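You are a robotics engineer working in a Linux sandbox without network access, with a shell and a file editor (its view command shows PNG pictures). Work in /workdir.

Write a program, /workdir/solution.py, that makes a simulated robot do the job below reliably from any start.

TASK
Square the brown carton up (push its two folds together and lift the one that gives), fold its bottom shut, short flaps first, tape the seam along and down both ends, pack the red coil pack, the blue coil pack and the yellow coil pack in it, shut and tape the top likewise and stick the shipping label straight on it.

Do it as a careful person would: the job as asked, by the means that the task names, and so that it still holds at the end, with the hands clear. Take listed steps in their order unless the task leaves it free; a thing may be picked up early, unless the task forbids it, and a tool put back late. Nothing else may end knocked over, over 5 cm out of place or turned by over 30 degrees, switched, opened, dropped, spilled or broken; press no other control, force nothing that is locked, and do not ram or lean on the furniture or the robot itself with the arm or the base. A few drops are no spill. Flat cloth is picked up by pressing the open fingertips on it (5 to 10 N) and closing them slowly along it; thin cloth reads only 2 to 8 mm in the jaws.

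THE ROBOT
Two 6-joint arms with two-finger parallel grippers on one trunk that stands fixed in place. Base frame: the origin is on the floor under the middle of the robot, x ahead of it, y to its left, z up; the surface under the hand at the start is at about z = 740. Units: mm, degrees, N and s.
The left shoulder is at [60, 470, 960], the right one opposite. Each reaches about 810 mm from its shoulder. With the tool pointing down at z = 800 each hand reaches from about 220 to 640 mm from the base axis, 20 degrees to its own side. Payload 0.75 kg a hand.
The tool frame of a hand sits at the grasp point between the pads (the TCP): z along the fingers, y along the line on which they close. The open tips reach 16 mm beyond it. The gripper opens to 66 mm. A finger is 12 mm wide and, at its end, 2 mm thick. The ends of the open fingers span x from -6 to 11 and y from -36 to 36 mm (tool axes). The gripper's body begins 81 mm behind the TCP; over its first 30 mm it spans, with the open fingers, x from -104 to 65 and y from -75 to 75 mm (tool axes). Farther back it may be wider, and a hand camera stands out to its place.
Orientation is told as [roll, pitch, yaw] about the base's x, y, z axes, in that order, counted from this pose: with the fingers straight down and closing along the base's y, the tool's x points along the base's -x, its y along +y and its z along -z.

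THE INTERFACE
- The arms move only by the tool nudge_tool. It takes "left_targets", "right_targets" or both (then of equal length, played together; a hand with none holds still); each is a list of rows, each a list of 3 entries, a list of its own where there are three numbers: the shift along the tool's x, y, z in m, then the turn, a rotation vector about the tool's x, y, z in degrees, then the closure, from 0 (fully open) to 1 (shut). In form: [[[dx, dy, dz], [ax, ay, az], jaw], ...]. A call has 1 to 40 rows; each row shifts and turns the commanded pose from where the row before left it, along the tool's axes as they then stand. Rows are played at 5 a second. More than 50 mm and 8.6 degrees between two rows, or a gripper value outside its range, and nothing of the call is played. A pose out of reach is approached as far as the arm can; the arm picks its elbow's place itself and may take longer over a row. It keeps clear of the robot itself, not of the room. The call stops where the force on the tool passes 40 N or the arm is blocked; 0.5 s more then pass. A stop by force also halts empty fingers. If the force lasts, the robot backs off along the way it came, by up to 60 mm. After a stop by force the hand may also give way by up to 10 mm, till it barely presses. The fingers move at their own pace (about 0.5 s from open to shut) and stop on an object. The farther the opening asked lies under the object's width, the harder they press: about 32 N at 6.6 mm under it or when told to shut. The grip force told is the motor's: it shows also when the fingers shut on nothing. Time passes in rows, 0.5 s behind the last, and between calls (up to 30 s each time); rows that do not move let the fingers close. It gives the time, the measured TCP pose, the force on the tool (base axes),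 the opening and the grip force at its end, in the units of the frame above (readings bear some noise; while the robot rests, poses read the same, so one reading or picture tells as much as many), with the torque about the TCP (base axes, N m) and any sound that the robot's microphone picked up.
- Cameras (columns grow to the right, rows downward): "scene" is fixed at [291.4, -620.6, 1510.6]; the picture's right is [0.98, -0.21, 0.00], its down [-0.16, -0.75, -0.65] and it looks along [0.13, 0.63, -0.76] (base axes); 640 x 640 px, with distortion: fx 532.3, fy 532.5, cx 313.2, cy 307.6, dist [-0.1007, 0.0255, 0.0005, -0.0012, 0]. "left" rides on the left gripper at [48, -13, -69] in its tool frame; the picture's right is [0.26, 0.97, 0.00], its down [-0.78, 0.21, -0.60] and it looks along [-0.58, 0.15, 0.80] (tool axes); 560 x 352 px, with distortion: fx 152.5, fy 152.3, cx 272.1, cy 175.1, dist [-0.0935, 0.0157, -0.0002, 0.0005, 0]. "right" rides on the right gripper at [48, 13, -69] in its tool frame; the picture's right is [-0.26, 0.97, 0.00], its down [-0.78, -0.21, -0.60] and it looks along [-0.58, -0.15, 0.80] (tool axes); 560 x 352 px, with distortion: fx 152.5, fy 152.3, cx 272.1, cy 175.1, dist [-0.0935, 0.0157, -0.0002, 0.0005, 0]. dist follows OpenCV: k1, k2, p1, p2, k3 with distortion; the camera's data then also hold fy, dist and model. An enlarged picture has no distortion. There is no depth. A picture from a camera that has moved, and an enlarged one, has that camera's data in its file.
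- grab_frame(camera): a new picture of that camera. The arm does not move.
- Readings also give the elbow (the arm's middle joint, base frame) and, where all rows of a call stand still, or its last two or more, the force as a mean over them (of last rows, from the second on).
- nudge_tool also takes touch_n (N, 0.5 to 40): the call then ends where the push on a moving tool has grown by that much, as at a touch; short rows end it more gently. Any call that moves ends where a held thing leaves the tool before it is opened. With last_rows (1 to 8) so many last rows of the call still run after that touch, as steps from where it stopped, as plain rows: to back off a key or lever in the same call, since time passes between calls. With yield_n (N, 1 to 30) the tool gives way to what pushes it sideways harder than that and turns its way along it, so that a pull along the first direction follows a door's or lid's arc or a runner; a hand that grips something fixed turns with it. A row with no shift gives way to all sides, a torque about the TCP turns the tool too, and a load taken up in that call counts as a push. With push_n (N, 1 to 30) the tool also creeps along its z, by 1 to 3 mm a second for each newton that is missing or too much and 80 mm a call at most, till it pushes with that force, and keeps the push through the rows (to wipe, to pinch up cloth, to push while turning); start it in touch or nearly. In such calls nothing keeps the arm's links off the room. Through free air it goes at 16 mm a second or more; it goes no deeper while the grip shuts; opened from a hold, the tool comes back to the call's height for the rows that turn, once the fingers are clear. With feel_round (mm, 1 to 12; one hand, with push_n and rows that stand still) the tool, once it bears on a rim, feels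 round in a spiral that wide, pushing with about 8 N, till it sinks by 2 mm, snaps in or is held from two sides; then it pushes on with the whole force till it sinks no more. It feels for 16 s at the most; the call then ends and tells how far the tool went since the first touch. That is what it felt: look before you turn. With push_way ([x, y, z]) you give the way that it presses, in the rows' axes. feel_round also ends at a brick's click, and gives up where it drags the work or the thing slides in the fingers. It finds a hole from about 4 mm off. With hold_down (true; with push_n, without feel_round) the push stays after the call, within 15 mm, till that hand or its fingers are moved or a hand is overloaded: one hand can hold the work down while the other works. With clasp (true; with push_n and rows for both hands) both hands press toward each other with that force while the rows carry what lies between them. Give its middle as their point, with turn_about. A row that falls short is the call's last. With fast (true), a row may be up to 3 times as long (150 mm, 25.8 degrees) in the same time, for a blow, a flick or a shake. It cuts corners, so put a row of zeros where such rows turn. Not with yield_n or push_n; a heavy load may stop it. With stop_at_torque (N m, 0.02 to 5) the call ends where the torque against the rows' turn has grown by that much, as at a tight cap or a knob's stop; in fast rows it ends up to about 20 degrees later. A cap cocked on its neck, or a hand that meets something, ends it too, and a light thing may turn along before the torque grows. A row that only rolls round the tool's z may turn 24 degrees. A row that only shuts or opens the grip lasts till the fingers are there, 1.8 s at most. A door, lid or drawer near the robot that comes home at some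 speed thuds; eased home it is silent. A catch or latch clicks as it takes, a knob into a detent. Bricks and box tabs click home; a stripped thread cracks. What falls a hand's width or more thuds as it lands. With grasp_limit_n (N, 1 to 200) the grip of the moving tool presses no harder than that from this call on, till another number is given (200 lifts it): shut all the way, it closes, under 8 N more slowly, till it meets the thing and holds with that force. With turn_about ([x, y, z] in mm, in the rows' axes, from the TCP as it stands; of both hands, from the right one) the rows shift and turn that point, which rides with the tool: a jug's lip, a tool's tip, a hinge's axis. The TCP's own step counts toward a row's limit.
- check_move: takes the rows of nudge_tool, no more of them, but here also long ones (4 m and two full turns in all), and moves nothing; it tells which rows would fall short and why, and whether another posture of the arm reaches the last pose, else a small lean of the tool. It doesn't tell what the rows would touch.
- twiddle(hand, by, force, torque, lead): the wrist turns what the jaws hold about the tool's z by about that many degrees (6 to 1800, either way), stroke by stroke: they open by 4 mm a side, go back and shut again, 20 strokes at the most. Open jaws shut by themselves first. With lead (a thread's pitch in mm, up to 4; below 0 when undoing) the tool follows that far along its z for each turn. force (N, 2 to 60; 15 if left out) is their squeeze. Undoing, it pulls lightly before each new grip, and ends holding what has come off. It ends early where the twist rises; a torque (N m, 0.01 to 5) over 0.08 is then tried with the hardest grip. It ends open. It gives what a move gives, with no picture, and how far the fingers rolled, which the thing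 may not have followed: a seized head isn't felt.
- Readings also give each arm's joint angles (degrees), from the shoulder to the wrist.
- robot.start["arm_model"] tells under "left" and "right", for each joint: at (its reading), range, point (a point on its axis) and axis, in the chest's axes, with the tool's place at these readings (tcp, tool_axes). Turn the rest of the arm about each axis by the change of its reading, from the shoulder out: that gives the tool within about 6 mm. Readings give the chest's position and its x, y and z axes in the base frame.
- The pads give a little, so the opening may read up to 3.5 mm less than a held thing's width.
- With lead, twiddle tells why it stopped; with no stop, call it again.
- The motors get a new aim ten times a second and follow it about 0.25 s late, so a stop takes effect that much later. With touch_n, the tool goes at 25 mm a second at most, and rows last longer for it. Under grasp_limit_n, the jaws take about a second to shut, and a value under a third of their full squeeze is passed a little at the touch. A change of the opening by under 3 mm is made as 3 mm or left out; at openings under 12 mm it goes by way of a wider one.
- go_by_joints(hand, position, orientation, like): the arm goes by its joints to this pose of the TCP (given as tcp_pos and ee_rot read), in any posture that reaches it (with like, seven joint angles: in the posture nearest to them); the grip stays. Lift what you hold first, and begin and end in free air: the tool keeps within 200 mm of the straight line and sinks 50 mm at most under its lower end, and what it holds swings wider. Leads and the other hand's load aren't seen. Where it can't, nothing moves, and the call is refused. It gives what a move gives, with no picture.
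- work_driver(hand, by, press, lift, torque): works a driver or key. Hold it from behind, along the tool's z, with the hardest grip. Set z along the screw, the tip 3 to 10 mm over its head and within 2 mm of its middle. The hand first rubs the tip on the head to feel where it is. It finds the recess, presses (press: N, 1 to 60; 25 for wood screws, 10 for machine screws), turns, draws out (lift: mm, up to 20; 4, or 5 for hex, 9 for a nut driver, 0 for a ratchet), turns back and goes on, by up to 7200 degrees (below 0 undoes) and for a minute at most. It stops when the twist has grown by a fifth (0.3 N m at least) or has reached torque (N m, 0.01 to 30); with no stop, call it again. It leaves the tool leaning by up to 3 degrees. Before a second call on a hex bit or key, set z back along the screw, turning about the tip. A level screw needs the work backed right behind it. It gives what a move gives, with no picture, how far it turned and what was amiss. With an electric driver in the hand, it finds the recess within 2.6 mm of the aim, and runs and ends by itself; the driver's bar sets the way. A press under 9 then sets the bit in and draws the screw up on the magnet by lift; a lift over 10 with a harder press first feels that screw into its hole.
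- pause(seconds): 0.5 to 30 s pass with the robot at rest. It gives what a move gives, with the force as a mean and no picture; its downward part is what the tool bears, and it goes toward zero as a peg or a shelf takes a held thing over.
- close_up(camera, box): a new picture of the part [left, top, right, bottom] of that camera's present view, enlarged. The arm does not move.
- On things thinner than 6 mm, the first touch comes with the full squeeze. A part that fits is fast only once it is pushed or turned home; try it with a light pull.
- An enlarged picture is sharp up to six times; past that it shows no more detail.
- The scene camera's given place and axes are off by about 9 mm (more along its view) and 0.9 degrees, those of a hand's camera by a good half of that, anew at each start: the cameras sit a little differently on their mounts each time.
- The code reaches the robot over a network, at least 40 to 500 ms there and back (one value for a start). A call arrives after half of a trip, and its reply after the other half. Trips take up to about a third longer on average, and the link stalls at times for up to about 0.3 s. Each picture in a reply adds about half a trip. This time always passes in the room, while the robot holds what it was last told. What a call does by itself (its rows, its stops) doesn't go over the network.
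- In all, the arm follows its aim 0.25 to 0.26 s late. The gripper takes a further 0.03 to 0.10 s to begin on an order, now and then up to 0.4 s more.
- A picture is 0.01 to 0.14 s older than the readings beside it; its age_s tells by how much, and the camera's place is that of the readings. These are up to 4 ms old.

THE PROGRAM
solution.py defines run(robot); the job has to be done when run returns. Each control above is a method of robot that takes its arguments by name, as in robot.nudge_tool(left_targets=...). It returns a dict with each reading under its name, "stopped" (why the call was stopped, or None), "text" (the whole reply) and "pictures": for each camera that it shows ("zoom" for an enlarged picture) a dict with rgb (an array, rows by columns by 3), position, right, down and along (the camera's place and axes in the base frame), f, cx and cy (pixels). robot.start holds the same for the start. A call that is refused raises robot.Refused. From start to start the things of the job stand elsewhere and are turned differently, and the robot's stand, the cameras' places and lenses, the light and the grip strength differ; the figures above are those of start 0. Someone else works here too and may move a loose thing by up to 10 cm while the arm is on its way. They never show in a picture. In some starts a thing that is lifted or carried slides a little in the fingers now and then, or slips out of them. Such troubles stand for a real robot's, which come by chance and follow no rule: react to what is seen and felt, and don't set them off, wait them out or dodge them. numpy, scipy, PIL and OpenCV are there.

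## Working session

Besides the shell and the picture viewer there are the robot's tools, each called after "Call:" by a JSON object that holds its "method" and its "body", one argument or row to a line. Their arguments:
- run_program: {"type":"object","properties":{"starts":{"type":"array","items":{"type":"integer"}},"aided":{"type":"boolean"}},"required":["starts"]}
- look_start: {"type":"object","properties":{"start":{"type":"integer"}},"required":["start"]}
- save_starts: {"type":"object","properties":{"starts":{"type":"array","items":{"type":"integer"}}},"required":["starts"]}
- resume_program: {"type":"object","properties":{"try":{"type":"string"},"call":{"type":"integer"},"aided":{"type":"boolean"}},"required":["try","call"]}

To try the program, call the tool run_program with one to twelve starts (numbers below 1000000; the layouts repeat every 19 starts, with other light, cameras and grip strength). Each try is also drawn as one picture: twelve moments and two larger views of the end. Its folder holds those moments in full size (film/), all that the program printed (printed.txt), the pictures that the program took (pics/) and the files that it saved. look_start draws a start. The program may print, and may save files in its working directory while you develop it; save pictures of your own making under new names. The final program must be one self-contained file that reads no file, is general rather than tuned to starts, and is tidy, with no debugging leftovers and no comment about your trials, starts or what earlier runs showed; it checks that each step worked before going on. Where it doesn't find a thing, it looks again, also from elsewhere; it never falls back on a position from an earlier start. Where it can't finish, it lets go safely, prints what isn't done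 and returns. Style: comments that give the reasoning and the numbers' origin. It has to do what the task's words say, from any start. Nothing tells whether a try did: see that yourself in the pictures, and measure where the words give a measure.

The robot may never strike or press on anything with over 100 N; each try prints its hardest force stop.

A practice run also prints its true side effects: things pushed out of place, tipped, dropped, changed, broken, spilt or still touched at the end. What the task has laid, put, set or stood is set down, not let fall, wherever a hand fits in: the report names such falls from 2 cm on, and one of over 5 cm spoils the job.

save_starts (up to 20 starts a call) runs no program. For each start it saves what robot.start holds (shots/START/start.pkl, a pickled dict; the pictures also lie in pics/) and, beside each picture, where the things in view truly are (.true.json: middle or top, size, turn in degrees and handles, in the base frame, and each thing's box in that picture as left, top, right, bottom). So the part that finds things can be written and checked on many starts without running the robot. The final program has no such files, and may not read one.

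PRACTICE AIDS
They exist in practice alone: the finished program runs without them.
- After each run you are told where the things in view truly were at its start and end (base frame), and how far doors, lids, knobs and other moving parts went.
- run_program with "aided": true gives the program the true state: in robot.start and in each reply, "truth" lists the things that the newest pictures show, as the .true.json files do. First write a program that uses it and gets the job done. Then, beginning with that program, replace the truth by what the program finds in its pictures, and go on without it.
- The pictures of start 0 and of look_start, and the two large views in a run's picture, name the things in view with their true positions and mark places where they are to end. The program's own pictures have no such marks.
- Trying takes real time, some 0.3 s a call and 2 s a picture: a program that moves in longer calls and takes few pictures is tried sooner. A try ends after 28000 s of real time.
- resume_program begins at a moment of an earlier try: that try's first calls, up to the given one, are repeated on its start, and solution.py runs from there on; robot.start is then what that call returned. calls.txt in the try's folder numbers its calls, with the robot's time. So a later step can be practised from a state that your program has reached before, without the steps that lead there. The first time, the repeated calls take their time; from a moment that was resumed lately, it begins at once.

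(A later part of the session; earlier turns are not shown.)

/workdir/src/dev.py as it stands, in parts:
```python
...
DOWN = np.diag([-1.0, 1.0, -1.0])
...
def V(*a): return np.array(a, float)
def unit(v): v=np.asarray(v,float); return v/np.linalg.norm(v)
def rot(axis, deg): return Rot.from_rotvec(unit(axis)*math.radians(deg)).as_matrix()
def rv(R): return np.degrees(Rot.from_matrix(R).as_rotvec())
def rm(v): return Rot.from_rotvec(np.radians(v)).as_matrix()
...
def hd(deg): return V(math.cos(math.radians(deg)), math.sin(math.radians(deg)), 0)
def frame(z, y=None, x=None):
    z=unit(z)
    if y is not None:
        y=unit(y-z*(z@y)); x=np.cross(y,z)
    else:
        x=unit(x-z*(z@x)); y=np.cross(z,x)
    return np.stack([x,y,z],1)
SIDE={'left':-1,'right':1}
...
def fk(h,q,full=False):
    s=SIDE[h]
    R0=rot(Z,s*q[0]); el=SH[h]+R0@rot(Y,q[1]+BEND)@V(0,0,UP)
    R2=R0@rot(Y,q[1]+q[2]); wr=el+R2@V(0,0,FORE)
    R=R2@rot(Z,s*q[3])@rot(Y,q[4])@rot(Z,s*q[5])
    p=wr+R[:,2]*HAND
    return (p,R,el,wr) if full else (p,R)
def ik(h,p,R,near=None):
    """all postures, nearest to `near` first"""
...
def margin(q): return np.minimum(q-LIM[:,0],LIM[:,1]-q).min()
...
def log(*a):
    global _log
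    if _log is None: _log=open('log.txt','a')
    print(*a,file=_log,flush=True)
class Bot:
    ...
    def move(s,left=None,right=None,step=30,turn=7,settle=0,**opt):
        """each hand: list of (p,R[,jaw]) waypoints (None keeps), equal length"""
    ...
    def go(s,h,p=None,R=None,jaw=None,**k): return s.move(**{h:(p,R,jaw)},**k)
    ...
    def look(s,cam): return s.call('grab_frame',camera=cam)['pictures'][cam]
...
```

View /workdir/tmp/z.png

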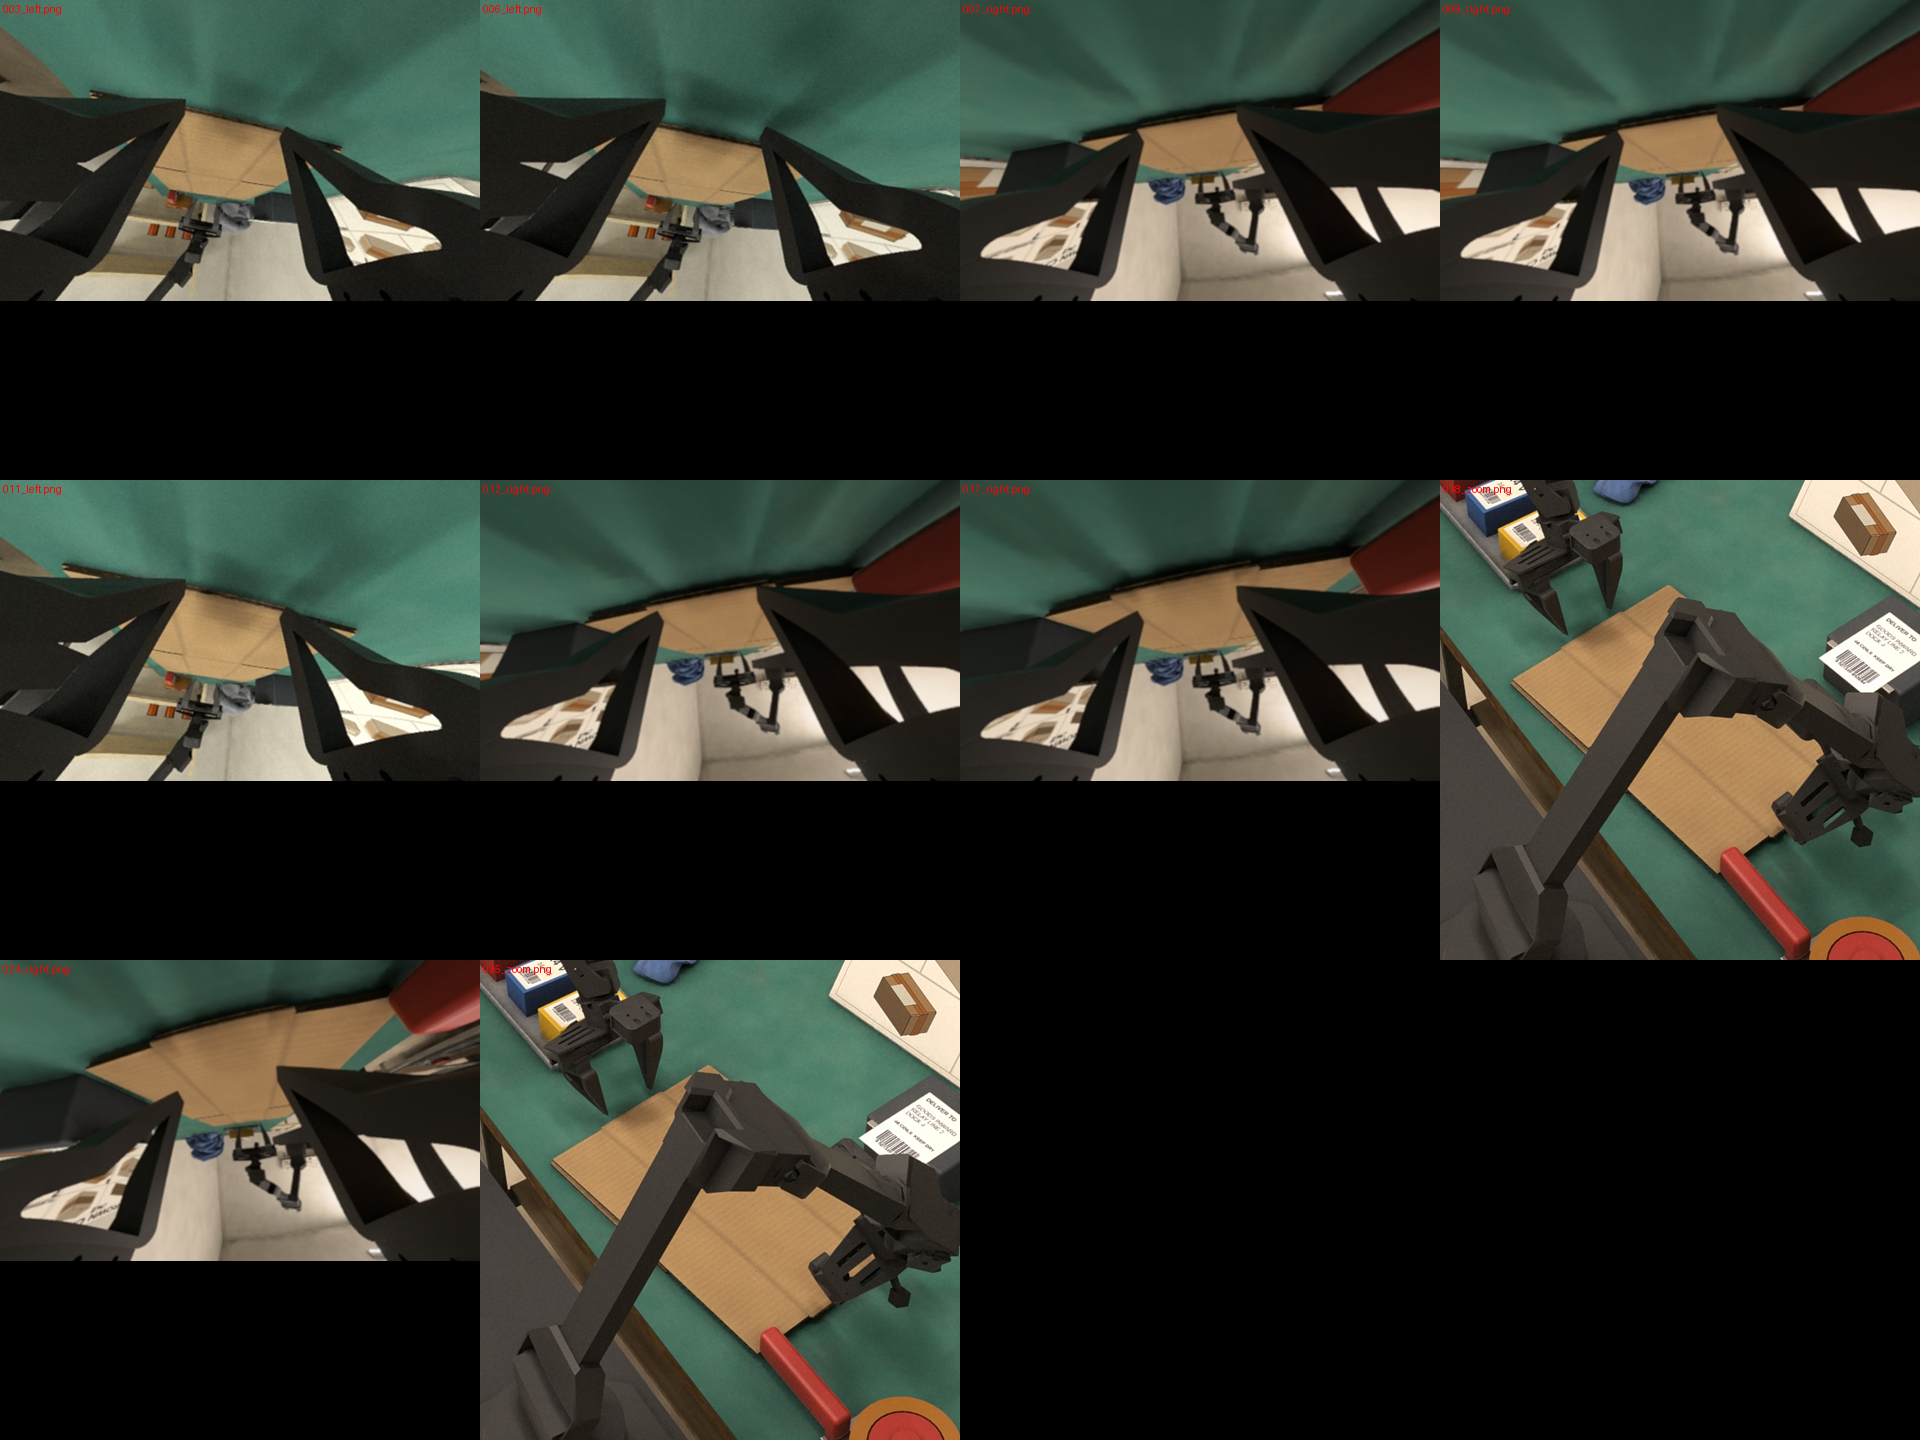

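```bash
cd /workdir
cat > solution.py <<'EOF'
import sys; sys.path.insert(0,'/workdir/src')
from dev import *
def run(robot):
    b=Bot(robot); rng=np.random.default_rng(1)
    data=[]
    park={'left':V(300,450,1080),'right':V(300,-450,1080)}
    b.move(left=(park['left'],DOWN),right=(park['right'],DOWN))
    scene=b.look('scene'); b.look('left'); b.look('right')
    c=b.T['brown carton']; e=hd(c['yaw']); O=V(*c['centre'])+75*e
    for h in SIDE:
        s=SIDE[h]; n=0
        while n<45:
            p=V(rng.uniform(280,520),O[1]+rng.uniform(-200,200)-s*60,rng.uniform(880,1040))
            z=unit(O+V(*rng.normal(0,110,2),0)-p+V(0,0,rng.uniform(0,120)))
            R=frame(z,x=rot(Z,rng.uniform(-100,100))@(-X)-Z*0.3)
            q=b.q(h); ok=True; p0,R0=b.cmd[h]; a=rv(R0.T@R)
            for t in np.linspace(0,1,20):
                qs=ik(h,p0+(p-p0)*t,R0@rm(a*t),q)
                if not qs or margin(qs[0])<6 or np.abs(qs[0]-q).max()>20 or abs(qs[0][4])<15: ok=False;break
                q=qs[0]; w=fk(h,q,True)[3]
                if w[2]<960 or w[0]<200: ok=False;break
            if not ok: continue
            n+=1
            if b.go(h,p,R,settle=1): log('stopped'); 
            pic=b.look(h); data.append(dict(h=h,r=b.r,cmd=b.cmd[h],pic=pic))
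        b.go(h,park[h],DOWN)
        for j in (0.25,0.5,0.75,1):
            b.go(h,jaw=j,settle=2); data.append(dict(h=h,r=b.r,cmd=b.cmd[h],pic=b.look(h),jaw=j))
    pickle.dump(dict(data=data,T=b.T,scene=scene),open('cal.pkl','wb'))
EOF
```

```text
(no output)
```

Call:
{"method": "run_program", "body": {
  "starts": [5,15],
  "aided": true
}}

```text
start 5: the program ran to its end; ended at 328 s after 202 calls; force stops 0; side effects: none; picture: runs/007_start5/film.png
truly, at the start (base frame, mm): brown carton middle [412.0, -144.0, 742.0], turned -83.0 degrees; red coil pack middle [423.0, 302.0, 766.0], turned -88.0 degrees; brown carton inside top [368.0, -150.0, 819.0], turned -83.0 degrees; blue coil pack middle [425.0, 214.0, 766.0], turned -90.0 degrees; yellow coil pack middle [426.0, 126.0, 766.0], turned -87.0 degrees; shipping label middle [619.0, -307.0, 815.0], turned -84.0 degrees; grey pack tray middle [425.0, 214.0, 747.0], turned -89.0 degrees; brown carton front bottom flap middle [324.0, -156.0, 742.0], turned to 0.0 degrees (shut 90.0, open 0.0); brown carton left bottom flap middle [324.0, -121.0, 749.0], turned to 0.0 degrees (shut 90.0, open 0.0); brown carton left wall middle [408.0, -110.0, 749.0], turned to 2.0 degrees (shut 90.0, open 0.0); brown carton back bottom flap middle [344.0, -305.0, 751.0], turned to 0.2 degrees (shut 90.0, open 0.0); brown carton back wall middle [432.0, -293.0, 751.0], turned to 178.0 degrees (shut 90.0, open 0.0); blue work shirt middle [625.0, 288.0, 784.0], its own corners (two of the hem, then the upper outer ends) [[533.0, 280.0, 743.0], [636.0, 306.0, 742.0], [545.0, 164.0, 752.0], [558.0, 347.0, 741.0]], the middle of its top edge [734.0, 257.0, 745.0], 12% lying open; brown carton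 right wall middle [436.0, -328.0, 744.0], turned to 2.0 degrees (shut 90.0, open 0.0); brown carton left top flap middle [492.0, -99.0, 749.0], turned to 0.0 degrees (shut 90.0, open 0.0); brown carton front top flap middle [501.0, -133.0, 742.0], turned to 0.0 degrees (shut 90.0, open 0.0)
truly, at the end (base frame, mm): brown carton middle [412.0, -144.0, 742.0], turned -83.0 degrees; red coil pack middle [423.0, 302.0, 766.0], turned -88.0 degrees; brown carton inside top [368.0, -150.0, 819.0], turned -83.0 degrees; blue coil pack middle [425.0, 214.0, 766.0], turned -90.0 degrees; yellow coil pack middle [426.0, 126.0, 766.0], turned -87.0 degrees; shipping label middle [619.0, -307.0, 815.0], turned -84.0 degrees; red tape gun middle [351.0, -566.0, 769.0], turned -90.0 degrees; brown carton back bottom flap middle [344.0, -305.0, 751.0], turned to 0.2 degrees (shut 90.0, open 0.0); brown carton right wall middle [436.0, -328.0, 744.0], turned to 2.0 degrees (shut 90.0, open 0.0); brown carton back wall middle [432.0, -293.0, 751.0], turned to 178.0 degrees (shut 90.0, open 0.0); brown carton right top flap middle [520.0, -317.0, 744.0], turned to -0.0 degrees (shut 90.0, open 0.0); brown carton back top flap middle [520.0, -282.0, 751.0], turned to 0.0 degrees (shut 90.0, open 0.0); grey pack tray middle [425.0, 214.0, 747.0], turned -89.0 degrees; brown carton front bottom flap middle [324.0, -156.0, 742.0], turned to 0.0 degrees (shut 90.0, open 0.0)
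truly, parts that move: brown carton front bottom flap turns from 90 (shut) to 0 (open) degrees: 0 at the start, 0 to 0 on the way, 0 at the end; brown carton left bottom flap turns from 90 (shut) to 0 (open) degrees: 0 at the start, 0 to 0 on the way, 0 at the end; brown carton left wall turns from 90 (shut) to 0 (open) degrees: 2 at the start, 2 to 2 on the way, 2 at the end; brown carton back bottom flap turns from 90 (shut) to 0 (open) degrees: 0.2 at the start, 0.2 to 0.2 on the way, 0.2 at the end; brown carton back wall turns from 90 (shut) to 0 (open) degrees: 178 at the start, 178 to 178 on the way, 178 at the end; brown carton right wall turns from 90 (shut) to 0 (open) degrees: 2 at the start, 2 to 2 on the way, 2 at the end; brown carton left top flap turns from 90 (shut) to 0 (open) degrees: 0 at the start, 0 to 0 on the way, 0 at the end; brown carton front top flap turns from 90 (shut) to 0 (open) degrees: 0 at the start, 0 to 0 on the way, 0 at the end

start 15: the program ran to its end; ended at 316 s after 202 calls; force stops 0; side effects: none; picture: runs/007_start15/film.png
truly, at the start (base frame, mm): brown carton middle [369.0, -75.0, 742.0], turned -90.0 degrees; red coil pack middle [349.0, 328.0, 766.0], turned -88.0 degrees; brown carton inside top [324.0, -75.0, 818.0], turned -90.0 degrees; blue coil pack middle [349.0, 240.0, 766.0], turned -91.0 degrees; yellow coil pack middle [349.0, 152.0, 766.0], turned -88.0 degrees; shipping label middle [583.0, -285.0, 815.0], turned -90.0 degrees; brown carton left wall middle [369.0, -40.0, 748.0], turned to 2.0 degrees (shut 90.0, open 0.0); brown carton front bottom flap middle [280.0, -75.0, 742.0], turned to 0.0 degrees (shut 90.0, open 0.0); brown carton left bottom flap middle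 [284.0, -40.0, 748.0], turned to 0.0 degrees (shut 90.0, open 0.0); brown carton back wall middle [369.0, -225.0, 751.0], turned to 178.0 degrees (shut 90.0, open 0.0); brown carton back bottom flap middle [280.0, -225.0, 751.0], turned to 0.0 degrees (shut 90.0, open 0.0); brown carton front top flap middle [458.0, -75.0, 742.0], turned to 0.0 degrees (shut 90.0, open 0.0); brown carton left top flap middle [454.0, -40.0, 748.0], turned to 0.0 degrees (shut 90.0, open 0.0); brown carton back top flap middle [458.0, -225.0, 751.0], turned to 0.0 degrees (shut 90.0, open 0.0); grey pack tray middle [349.0, 240.0, 747.0], turned -90.0 degrees; label feeder middle [609.0, -285.0, 777.0], turned -90.0 degrees
truly, at the end (base frame, mm): brown carton middle [369.0, -75.0, 742.0], turned -90.0 degrees; red coil pack middle [349.0, 328.0, 766.0], turned -88.0 degrees; brown carton inside top [324.0, -75.0, 818.0], turned -90.0 degrees; blue coil pack middle [349.0, 240.0, 766.0], turned -91.0 degrees; yellow coil pack middle [349.0, 152.0, 766.0], turned -88.0 degrees; shipping label middle [583.0, -285.0, 815.0], turned -90.0 degrees; red tape gun middle [350.0, -504.0, 769.0], turned -90.0 degrees; brown carton back bottom flap middle [280.0, -225.0, 751.0], turned to 0.0 degrees (shut 90.0, open 0.0); grey pack tray middle [349.0, 240.0, 747.0], turned -90.0 degrees; brown carton back wall middle [369.0, -225.0, 751.0], turned to 178.0 degrees (shut 90.0, open 0.0); grey work shirt middle [588.0, -571.0, 786.0], its own corners (two of the hem, then the upper outer ends) [[683.0, -612.0, 742.0], [654.0, -595.0, 741.0], [685.0, -531.0, 770.0], [683.0, -544.0, 744.0]], the middle of its top edge [530.0, -549.0, 820.0], 12% lying open; blue work shirt middle [575.0, 338.0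, 784.0], its own corners (two of the hem, then the upper outer ends) [[483.0, 330.0, 743.0], [586.0, 356.0, 742.0], [495.0, 214.0, 752.0], [508.0, 397.0, 741.0]], the middle of its top edge [684.0, 307.0, 745.0], 12% lying open; brown carton back top flap middle [458.0, -225.0, 751.0], turned to 0.0 degrees (shut 90.0, open 0.0)
truly, parts that move: brown carton left wall turns from 90 (shut) to 0 (open) degrees: 2 at the start, 2 to 2 on the way, 2 at the end; brown carton front bottom flap turns from 90 (shut) to 0 (open) degrees: 0 at the start, 0 to 0 on the way, 0 at the end; brown carton left bottom flap turns from 90 (shut) to 0 (open) degrees: 0 at the start, 0 to 0 on the way, 0 at the end; brown carton back wall turns from 90 (shut) to 0 (open) degrees: 178 at the start, 178 to 178 on the way, 178 at the end; brown carton back bottom flap turns from 90 (shut) to 0 (open) degrees: 0 at the start, 0 to 0 on the way, 0 at the end; brown carton front top flap turns from 90 (shut) to 0 (open) degrees: 0 at the start, 0 to 0 on the way, 0 at the end; brown carton left top flap turns from 90 (shut) to 0 (open) degrees: 0 at the start, 0 to 0 on the way, 0 at the end; brown carton back top flap turns from 90 (shut) to 0 (open) degrees: 0 at the start, 0 to 0 on the way, 0 at the end
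```

```bash
cd /workdir; cat > src/vis.py <<'EOF'
import cv2, numpy as np, math
from dev import *
class Cam:
    def __init__(s,pic,pos=None,R=None):
        s.rgb=pic.get('rgb'); s.pos=V(*pic['position']) if pos is None else pos
        if R is None:
            R=np.stack([pic['right'],pic['down'],pic['along']],1); u,_,vt=np.linalg.svd(R); R=u@vt
        s.R=R; s.f=V(pic['f'],pic.get('fy',pic['f'])); s.c=V(pic['cx'],pic['cy']); s.d=np.array(pic.get('dist',[0]*5),float); s.pic=pic
    def at(s,pos,R): return Cam(s.pic,pos,R)
    def project(s,P):
        Q=(np.asarray(P,float)-s.pos)@s.R; z=np.maximum(Q[...,2],1e-3); x,y=Q[...,0]/z,Q[...,1]/z; r2=x*x+y*y
        bad=r2>9; r2=np.minimum(r2,9)
        k1,k2,p1,p2,k3=s.d; k=1+r2*(k1+r2*(k2+r2*k3))
        uv=np.stack([x*k+2*p1*x*y+p2*(r2+2*x*x),y*k+p1*(r2+2*y*y)+2*p2*x*y],-1)*s.f+s.c
        uv[bad]=-1e4
        return uv
    def rays(s,uv):
        uv=np.asarray(uv,float); K=np.array([[s.f[0],0,s.c[0]],[0,s.f[1],s.c[1]],[0,0,1]])
        xy=cv2.undistortPointsIter(uv.reshape(-1,1,2),K,s.d,None,None,(3,30,1e-6)).reshape(uv.shape)
        return np.concatenate([xy,np.ones(uv.shape[:-1]+(1,))],-1)@s.R.T
    def on_plane(s,uv,z):
        d=s.rays(uv); return s.pos+d*((z-s.pos[2])/d[...,2])[...,None]
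    def top(s,x0,x1,y0,y1,z,res=1.0):
        """rectified view from above: rows = -x, columns = -y"""
        xs=np.arange(x1,x0,-res); ys=np.arange(y1,y0,-res); P=np.stack(np.broadcast_arrays(xs[:,None],ys[None,:],z),-1)
        uv=s.project(P).astype(np.float32); return cv2.remap(s.rgb,uv[...,0],uv[...,1],cv2.INTER_LINEAR)
def draw(cam,segs,im=None,col=(255,0,255),k=2):
    if im is None: im=cv2.resize(cam.rgb,None,fx=k,fy=k,interpolation=cv2.INTER_CUBIC)
    for a,b in segs:
        uv=cam.project(np.linspace(a,b,20)); uv=uv[uv[:,0]>-1e3]
        if len(uv)>1: cv2.polylines(im,[(((uv+0.5)*k-0.5)*16).astype(np.int32)],False,col,1,cv2.LINE_AA,4)
    return im
def save(ims,cols=2,out='/workdir/tmp/z.png'):
    h=max(i.shape[0] for i in ims); w=max(i.shape[1] for i in ims); rows=(len(ims)+cols-1)//cols
    W=np.zeros((h*rows,w*cols,3),np.uint8)
    for j,i in enumerate(ims):
        if i.ndim==2: i=np.dstack([i]*3)
        W[h*(j//cols):h*(j//cols)+i.shape[0],w*(j%cols):w*(j%cols)+i.shape[1]]=i
    cv2.imwrite(out,W[...,::-1])
EOF
cat > tmp/a.py <<'EOF'
import sys; sys.path.insert(0,'/workdir/src')
from vis import *
D=pickle.load(open('runs/007_start15/cal.pkl','rb'))
for n,t in D['T'].items():
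    if 'pivot' in t: print(n,t['centre'],t['pivot'],t['axis'],t.get('handles'))
def rect(x0,x1,y0,y1,z):
    P=[V(x0,y0,z),V(x1,y0,z),V(x1,y1,z),V(x0,y1,z)]; return [(P[i],P[(i+1)%4]) for i in range(4)]
segs=rect(369-126,369+126,-335,35,752)
ims=[draw(Cam(D['data'][i]['pic']),segs,k=1) for i in (0,3,6,9,12,50,53,56,59)]
save(ims,3)
EOF
python3 tmp/a.py
```

```text
brown carton left wall [369.0, -40.0, 748.0] [369.0, -115.0, 749.0] [-1.0, 0.0, 0.0] None
brown carton front bottom flap [280.0, -75.0, 742.0] [318.0, -75.0, 742.0] [0.0, 1.0, 0.0] [[250.0, -39.0, 742.0]]
brown carton left bottom flap [284.0, -40.0, 748.0] [322.0, -40.0, 748.0] [0.0, -1.0, 0.03] [[254.0, -64.0, 749.0]]
brown carton back wall [369.0, -225.0, 751.0] [369.0, -335.0, 749.0] [-1.0, 0.0, 0.0] None
brown carton back bottom flap [280.0, -225.0, 751.0] [318.0, -225.0, 751.0] [0.0, -1.0, 0.0] [[251.0, -260.0, 751.0]]
brown carton front top flap [458.0, -75.0, 742.0] [420.0, -75.0, 742.0] [0.0, -1.0, 0.0] [[488.0, -75.0, 742.0]]
brown carton left top flap [454.0, -40.0, 748.0] [416.0, -40.0, 748.0] [0.0, 1.0, -0.03] [[484.0, -40.0, 748.0]]
brown carton back top flap [458.0, -225.0, 751.0] [420.0, -225.0, 751.0] [0.0, 1.0, 0.0] [[488.0, -225.0, 751.0]]
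brown carton right top flap [454.0, -260.0, 744.0] [416.0, -260.0, 744.0] [0.0, -1.0, 0.03] [[484.0, -260.0, 744.0]]
brown carton right wall [369.0, -260.0, 744.0] [369.0, -185.0, 743.0] [-1.0, 0.0, 0.0] None
brown carton right bottom flap [284.0, -260.0, 744.0] [322.0, -260.0, 744.0] [0.0, 1.0, -0.03] [[254.0, -236.0, 744.0]]
```

View /workdir/tmp/z.png

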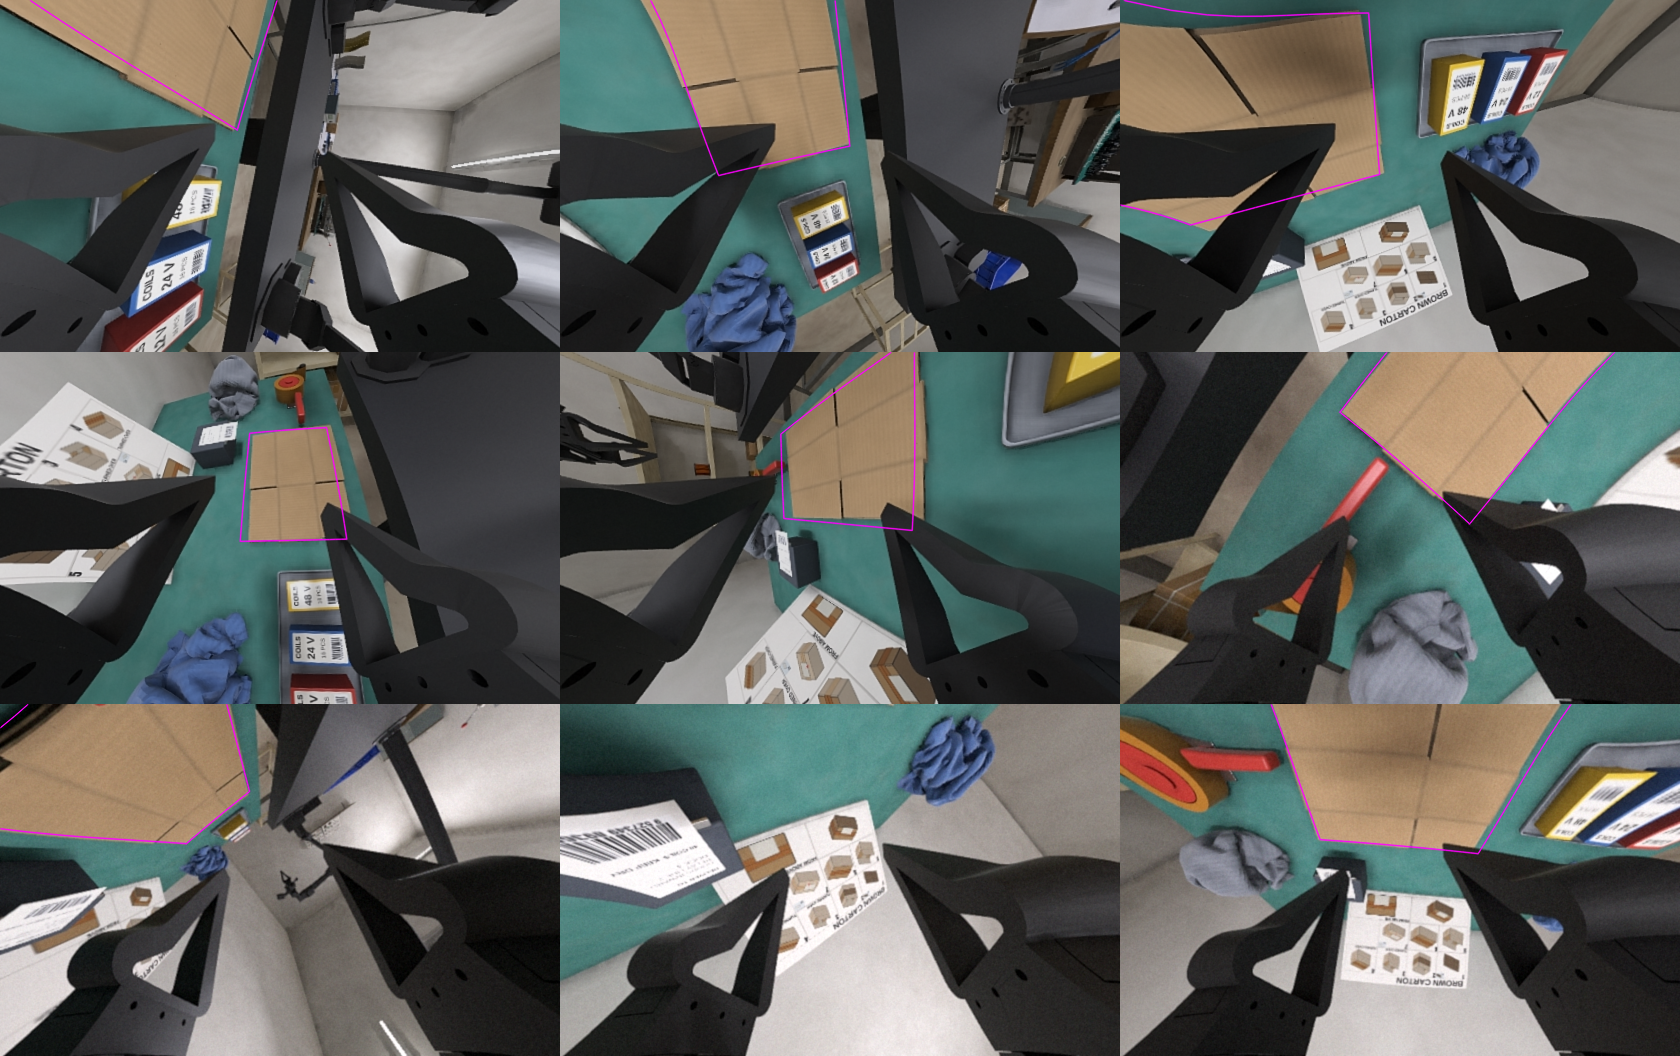

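```bash
cd /workdir; cat > tmp/cal1.py <<'EOF'
import sys; sys.path.insert(0,'/workdir/src')
from vis import *
from scipy.ndimage import map_coordinates, gaussian_filter1d
from scipy.optimize import least_squares
def carton_frame(T):
    pv=lambda n: V(*T['brown carton '+n]['pivot'])
    pts=[];loc=[]
    for n,l in (('left wall',(40,0)),('back wall',(260,0)),('right wall',(110,0)),('front bottom flap',(0,-51)),('front top flap',(0,51)),('back bottom flap',(150,-51)),('back top flap',(150,51)),('left bottom flap',(-35,-47)),('left top flap',(-35,47))):
        if 'brown carton '+n in T: pts.append(pv(n)[:2]); loc.append(l)
    pts=np.array(pts);loc=np.array(loc,float)
    def res(x): return (loc@np.array([hd(x[2])[:2],hd(x[2]+90)[:2]])+x[:2]-pts).ravel()
    x=least_squares(res,[400,-100,-90]).x; return V(x[0],x[1],740),hd(x[2]),hd(x[2]+90)
def model(T,g):
    O,e,f=carton_frame(T); P=lambda s,t,z: O+e*s+f*t+Z*z
    a,b,t1,t2=g[:4]; S=[]
    # (a,b,inside point, kind)
    for sg in (1,-1):
        S.append((P(50,sg*t1,13.5),P(250,sg*t1,11.5),-sg*f,'c'))
        S.append((P(-100,sg*t1,4),P(30,sg*t1,4),-sg*f,'c2'))
        S.append((P(260-b,sg*58,11),P(260-b,sg*118,11),-e,'c'))
        S.append((P(-110+a,sg*55,8.5),P(-110+a,sg*115,8.5),e,'c'))
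    for n,sz,z,kind in (('shipping label',(76,114),815.3,'w'),):
        t=T[n]; u=hd(t['yaw']+g[6]); v=np.cross(Z,u); c=V(t['centre'][0]+g[4],t['centre'][1]+g[5],z+g[7])
        for d,o,l,w in ((u,v,sz[0]/2,sz[1]/2),(v,u,sz[1]/2,sz[0]/2)):
            for sg in (1,-1): S.append((c+sg*d*l-o*(w-5),c+sg*d*l+o*(w-5),-sg*d,kind))
    for k,n in enumerate(('red','blue','yellow')):
        t=T[n+' coil pack']; gg=g[10+3*k:13+3*k]; u=hd(t['yaw']+gg[2]); v=np.cross(Z,u); c=V(t['centre'][0]+gg[0],t['centre'][1]+gg[1],788.2); sz=g[8:10]
        for d,o,l,w in ((u,v,sz[0]/2,sz[1]/2),(v,u,sz[1]/2,sz[0]/2)):
            for sg in (1,-1): S.append((c+sg*d*l-o*(w-5),c+sg*d*l+o*(w-5),-sg*d,'p'))
    return S
def samples(S,cam):
    out=[]
    for i,(a,b,n,k) in enumerate(S):
        if k=='c2' and (cam.pos-a)@n>-(cam.pos[2]-744)*0.0: continue
        if k=='p' and np.linalg.norm(cam.pos-a)>330: continue
        m=max(3,int(np.linalg.norm(b-a)/8))
        out+=[(i,t) for t in np.linspace(0,1,m)]
    return out
def geom(S,sm):
    i=np.array([s[0] for s in sm],int); t=np.array([s[1] for s in sm])[:,None]
    A=np.array([s[0] for s in S])[i]; B=np.array([s[1] for s in S])[i]; N=np.array([s[2] for s in S])[i]
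    return A+(B-A)*t,(B-A)/np.linalg.norm(B-A,axis=1)[:,None],N,np.array([s[3] for s in S])[i]
def search(cam,S,rad):
    sm=samples(S,cam); P,D,N,K=geom(S,sm); uv=cam.project(P); t=cam.project(P+D)-uv; t/=np.linalg.norm(t,axis=1)[:,None]+1e-9
    n=np.stack([-t[:,1],t[:,0]],1); n*=np.sign(((cam.project(P+N)-uv)*n).sum(1))[:,None]
    o=np.arange(-rad-3,rad+3.01,0.25); q=uv[:,None]+n[:,None]*o[None,:,None]
    im=cam.rgb.astype(float); pr=np.stack([map_coordinates(im[...,c],[q[...,1],q[...,0]],order=1,cval=np.nan) for c in range(3)],-1)
    keep=[];obs=[]
    for j in range(len(sm)):
        p=pr[j]
        if not np.isfinite(p).all(): continue
        ch=p[:,0] if K[j][0]=='c' else p.min(1)
        g=gaussian_filter1d(ch,2,order=1)*4; ins=np.roll(p,-10,0); out=np.roll(p,10,0)
        if K[j][0]=='c': ok=(ins[:,0]>ins[:,1]*1.08)&(ins[:,1]>ins[:,2]*1.1)&(ins[:,0]<ins[:,1]*1.5)&(out[:,1]>out[:,0]*1.15)&(out[:,1]>45)
        elif K[j]=='w': ok=(ins.min(1)>130)&(out.min(1)<120)&(out.max(1)>40)
        else: ok=(ins.min(1)>130)&(out.max(1)>1.6*out.min(1))
        sc=g*ok; sc[:12]=0; sc[-12:]=0; k=sc.argmax()
        if sc[k]<12 or g[k]<max(g[k-1],g[k+1]): continue
        d=0.5*(g[k-1]-g[k+1])/(g[k-1]-2*g[k]+g[k+1]-1e-9)
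        keep.append(j); obs.append(uv[j]+n[j]*(o[k]+d*0.25))
    return [sm[j] for j in keep],np.array(obs).reshape(-1,2),n[keep]
def fit(cam0,S):
    x=np.zeros(6); cam=cam0
    for rad in (14,8,4,2.5):
        sm,obs,n=search(cam,S,rad)
        if len(sm)<15: return None
        P=geom(S,sm)[0]
        def res(x): return np.r_[((cam0.at(cam0.pos+x[:3],rm(x[3:])@cam0.R).project(P)-obs)*n).sum(1),x[:3]/30,x[3:]/6]
        r=least_squares(res,x,loss='soft_l1',f_scale=0.4); x=r.x; cam=cam0.at(cam0.pos+x[:3],rm(x[3:])@cam0.R)
    cov=np.linalg.inv(r.jac.T@r.jac)*0.3**2*4
    return dict(x=x,sm=sm,obs=obs,n=n,sd=np.sqrt(np.diag(cov)),res=np.median(np.abs(r.fun[:-6])),cam=cam)
G0=np.r_[2,2,126,122,0,0,0,0,46,88,np.zeros(9)]
if __name__=='__main__':
  for run in sys.argv[1:]:
    D=pickle.load(open(run+'/cal.pkl','rb')); S=model(D['T'],G0); out=[];ims=[]
    for i,d in enumerate(D['data']):
        if 'jaw' in d: continue
        F=fit(Cam(d['pic']),S)
        if F is None: continue
        if i%6==0: print(i,d['h'],F['x'],F['sd'],round(F['res'],2),len(F['sm']))
        if i in (3,9,12,59): ims.append(draw(F['cam'],[s[:2] for s in S],k=2)[:500])
        F.pop('cam'); out.append((i,F))
    pickle.dump(out,open(run+'/fit.pkl','wb')); save(ims)
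EOF
python3 tmp/cal1.py runs/007_start5 runs/007_start15
```

```text
0 left [-10.9   1.5 -11.8   1.9   0.3  -1.1] [1.4 1.3 0.6 0.3 0.5 0.2] 0.1 42
6 left [  4.7  -3.5 -12.3   1.1   0.1  -0.4] [2.5 1.4 1.3 0.2 0.3 0.2] 0.19 124
12 left [  3.4 -17.5   1.5   0.2  -0.8   0.8] [1.8 2.3 1.9 0.3 0.3 0.2] 0.08 95
18 left [ 7.7 -6.7 -3.5  0.3 -0.  -0.6] [1.3 0.8 1.4 0.2 0.2 0.1] 0.12 98
24 left [ 8.3 -6.6 -9.7  1.   0.2 -0.8] [0.9 0.8 0.7 0.1 0.2 0.1] 0.11 119
30 left [ 7.8 -4.7 -8.1  0.5  0.1 -0.6] [1.6 0.8 1.  0.2 0.2 0.1] 0.15 105
36 left [12.5 -0.  -5.2  0.6 -0.5  0.4] [1.4 1.  1.1 0.2 0.3 0.1] 0.13 80
42 left [ -2.1  -2.1 -12.6   1.9   0.6  -0.1] [3.2 1.9 1.2 0.3 0.4 0.2] 0.25 82
54 right [ 21.9 -50.3  -8.8  10.    4.    0.6] [4.6 4.  1.7 0.5 0.8 0.4] 0.09 41
60 right [  6.4 -11.1  -3.8  -0.3  -0.2   4.1] [1.9 1.3 0.5 0.2 0.3 0.1] 0.1 79
66 right [ 6.6  5.4 -5.5  2.8 -4.1  3.9] [2.9 1.4 1.1 0.2 0.3 0.3] 0.2 102
72 right [  5.  -12.7   0.4  -2.1   4.1   2.5] [0.9 2.6 1.1 0.3 0.2 0.2] 0.06 60
78 right [ -1.7 -15.   -4.3   0.3   4.1   4.4] [2.  1.7 1.8 0.3 0.3 0.2] 0.11 77
84 right [  2.  -14.6  -5.3  -0.8   2.3   4.4] [1.6 1.8 1.3 0.3 0.3 0.2] 0.1 93
90 right [  4.3  -9.1 -10.2   0.6  -5.1   2.5] [3.6 1.1 1.6 0.2 0.5 0.2] 0.17 96
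0 left [-8.8  4.2  6.5 -4.1 -2.8 -0.9] [1.3 0.8 0.8 0.2 0.3 0.2] 0.14 67
6 left [ 7.9  6.9 -1.1 -0.1  2.  -4.4] [0.6 0.6 0.6 0.1 0.2 0.1] 0.2 75
12 left [ 4.8 -1.6 -2.5 -3.1 -2.8 -1.7] [1.2 0.6 1.4 0.2 0.1 0.2] 0.15 114
18 left [ 4.7 -8.8  0.6 -1.2 -2.  -3.1] [2.3 2.9 2.  0.4 0.3 0.2] 0.1 83
24 left [ 7.4 -7.4  4.2 -1.6 -3.9  0.2] [1.6 2.3 2.1 0.3 0.1 0.3] 0.11 88
30 left [ 9.1 -3.9  3.4 -0.1 -2.7 -2. ] [1.4 0.7 1.3 0.2 0.2 0.2] 0.12 101
36 left [-0.6 -1.3  0.6 -2.  -4.   0.5] [2.2 0.9 2.2 0.3 0.2 0.3] 0.24 110
42 left [ 6.7  0.6 -0.7  0.8 -1.6 -2.9] [1.9 3.2 1.6 0.4 0.3 0.2] 0.1 77
54 right [-2.  -5.9 -1.9 -0.  -0.7  1.4] [2.6 1.6 2.5 0.3 0.3 0.3] 0.19 68
60 right [-0.3 -7.4  0.5  0.2 -0.6  1.4] [1.5 2.  1.6 0.3 0.3 0.2] 0.4 85
66 right [-4.1 -5.   3.6 -0.4 -0.4  0.8] [1.8 1.  2.1 0.3 0.3 0.3] 0.22 72
72 right [-4.4 -6.9 -0.   0.7 -1.2  0.9] [1.4 0.7 1.5 0.2 0.3 0.1] 0.3 92
78 right [-6.6 -8.2 -3.5  1.1 -1.4  0.8] [2.  0.8 0.6 0.2 0.3 0.1] 0.14 76
84 right [-1.5 -7.3 -2.4  0.9 -1.1  1. ] [1.3 0.5 0.5 0.1 0.2 0.1] 0.17 76
90 right [ 15.2  -6.5 -11.7   1.8   1.3   0. ] [1.9 2.  2.5 0.3 0.5 0.1] 0.23 64
```

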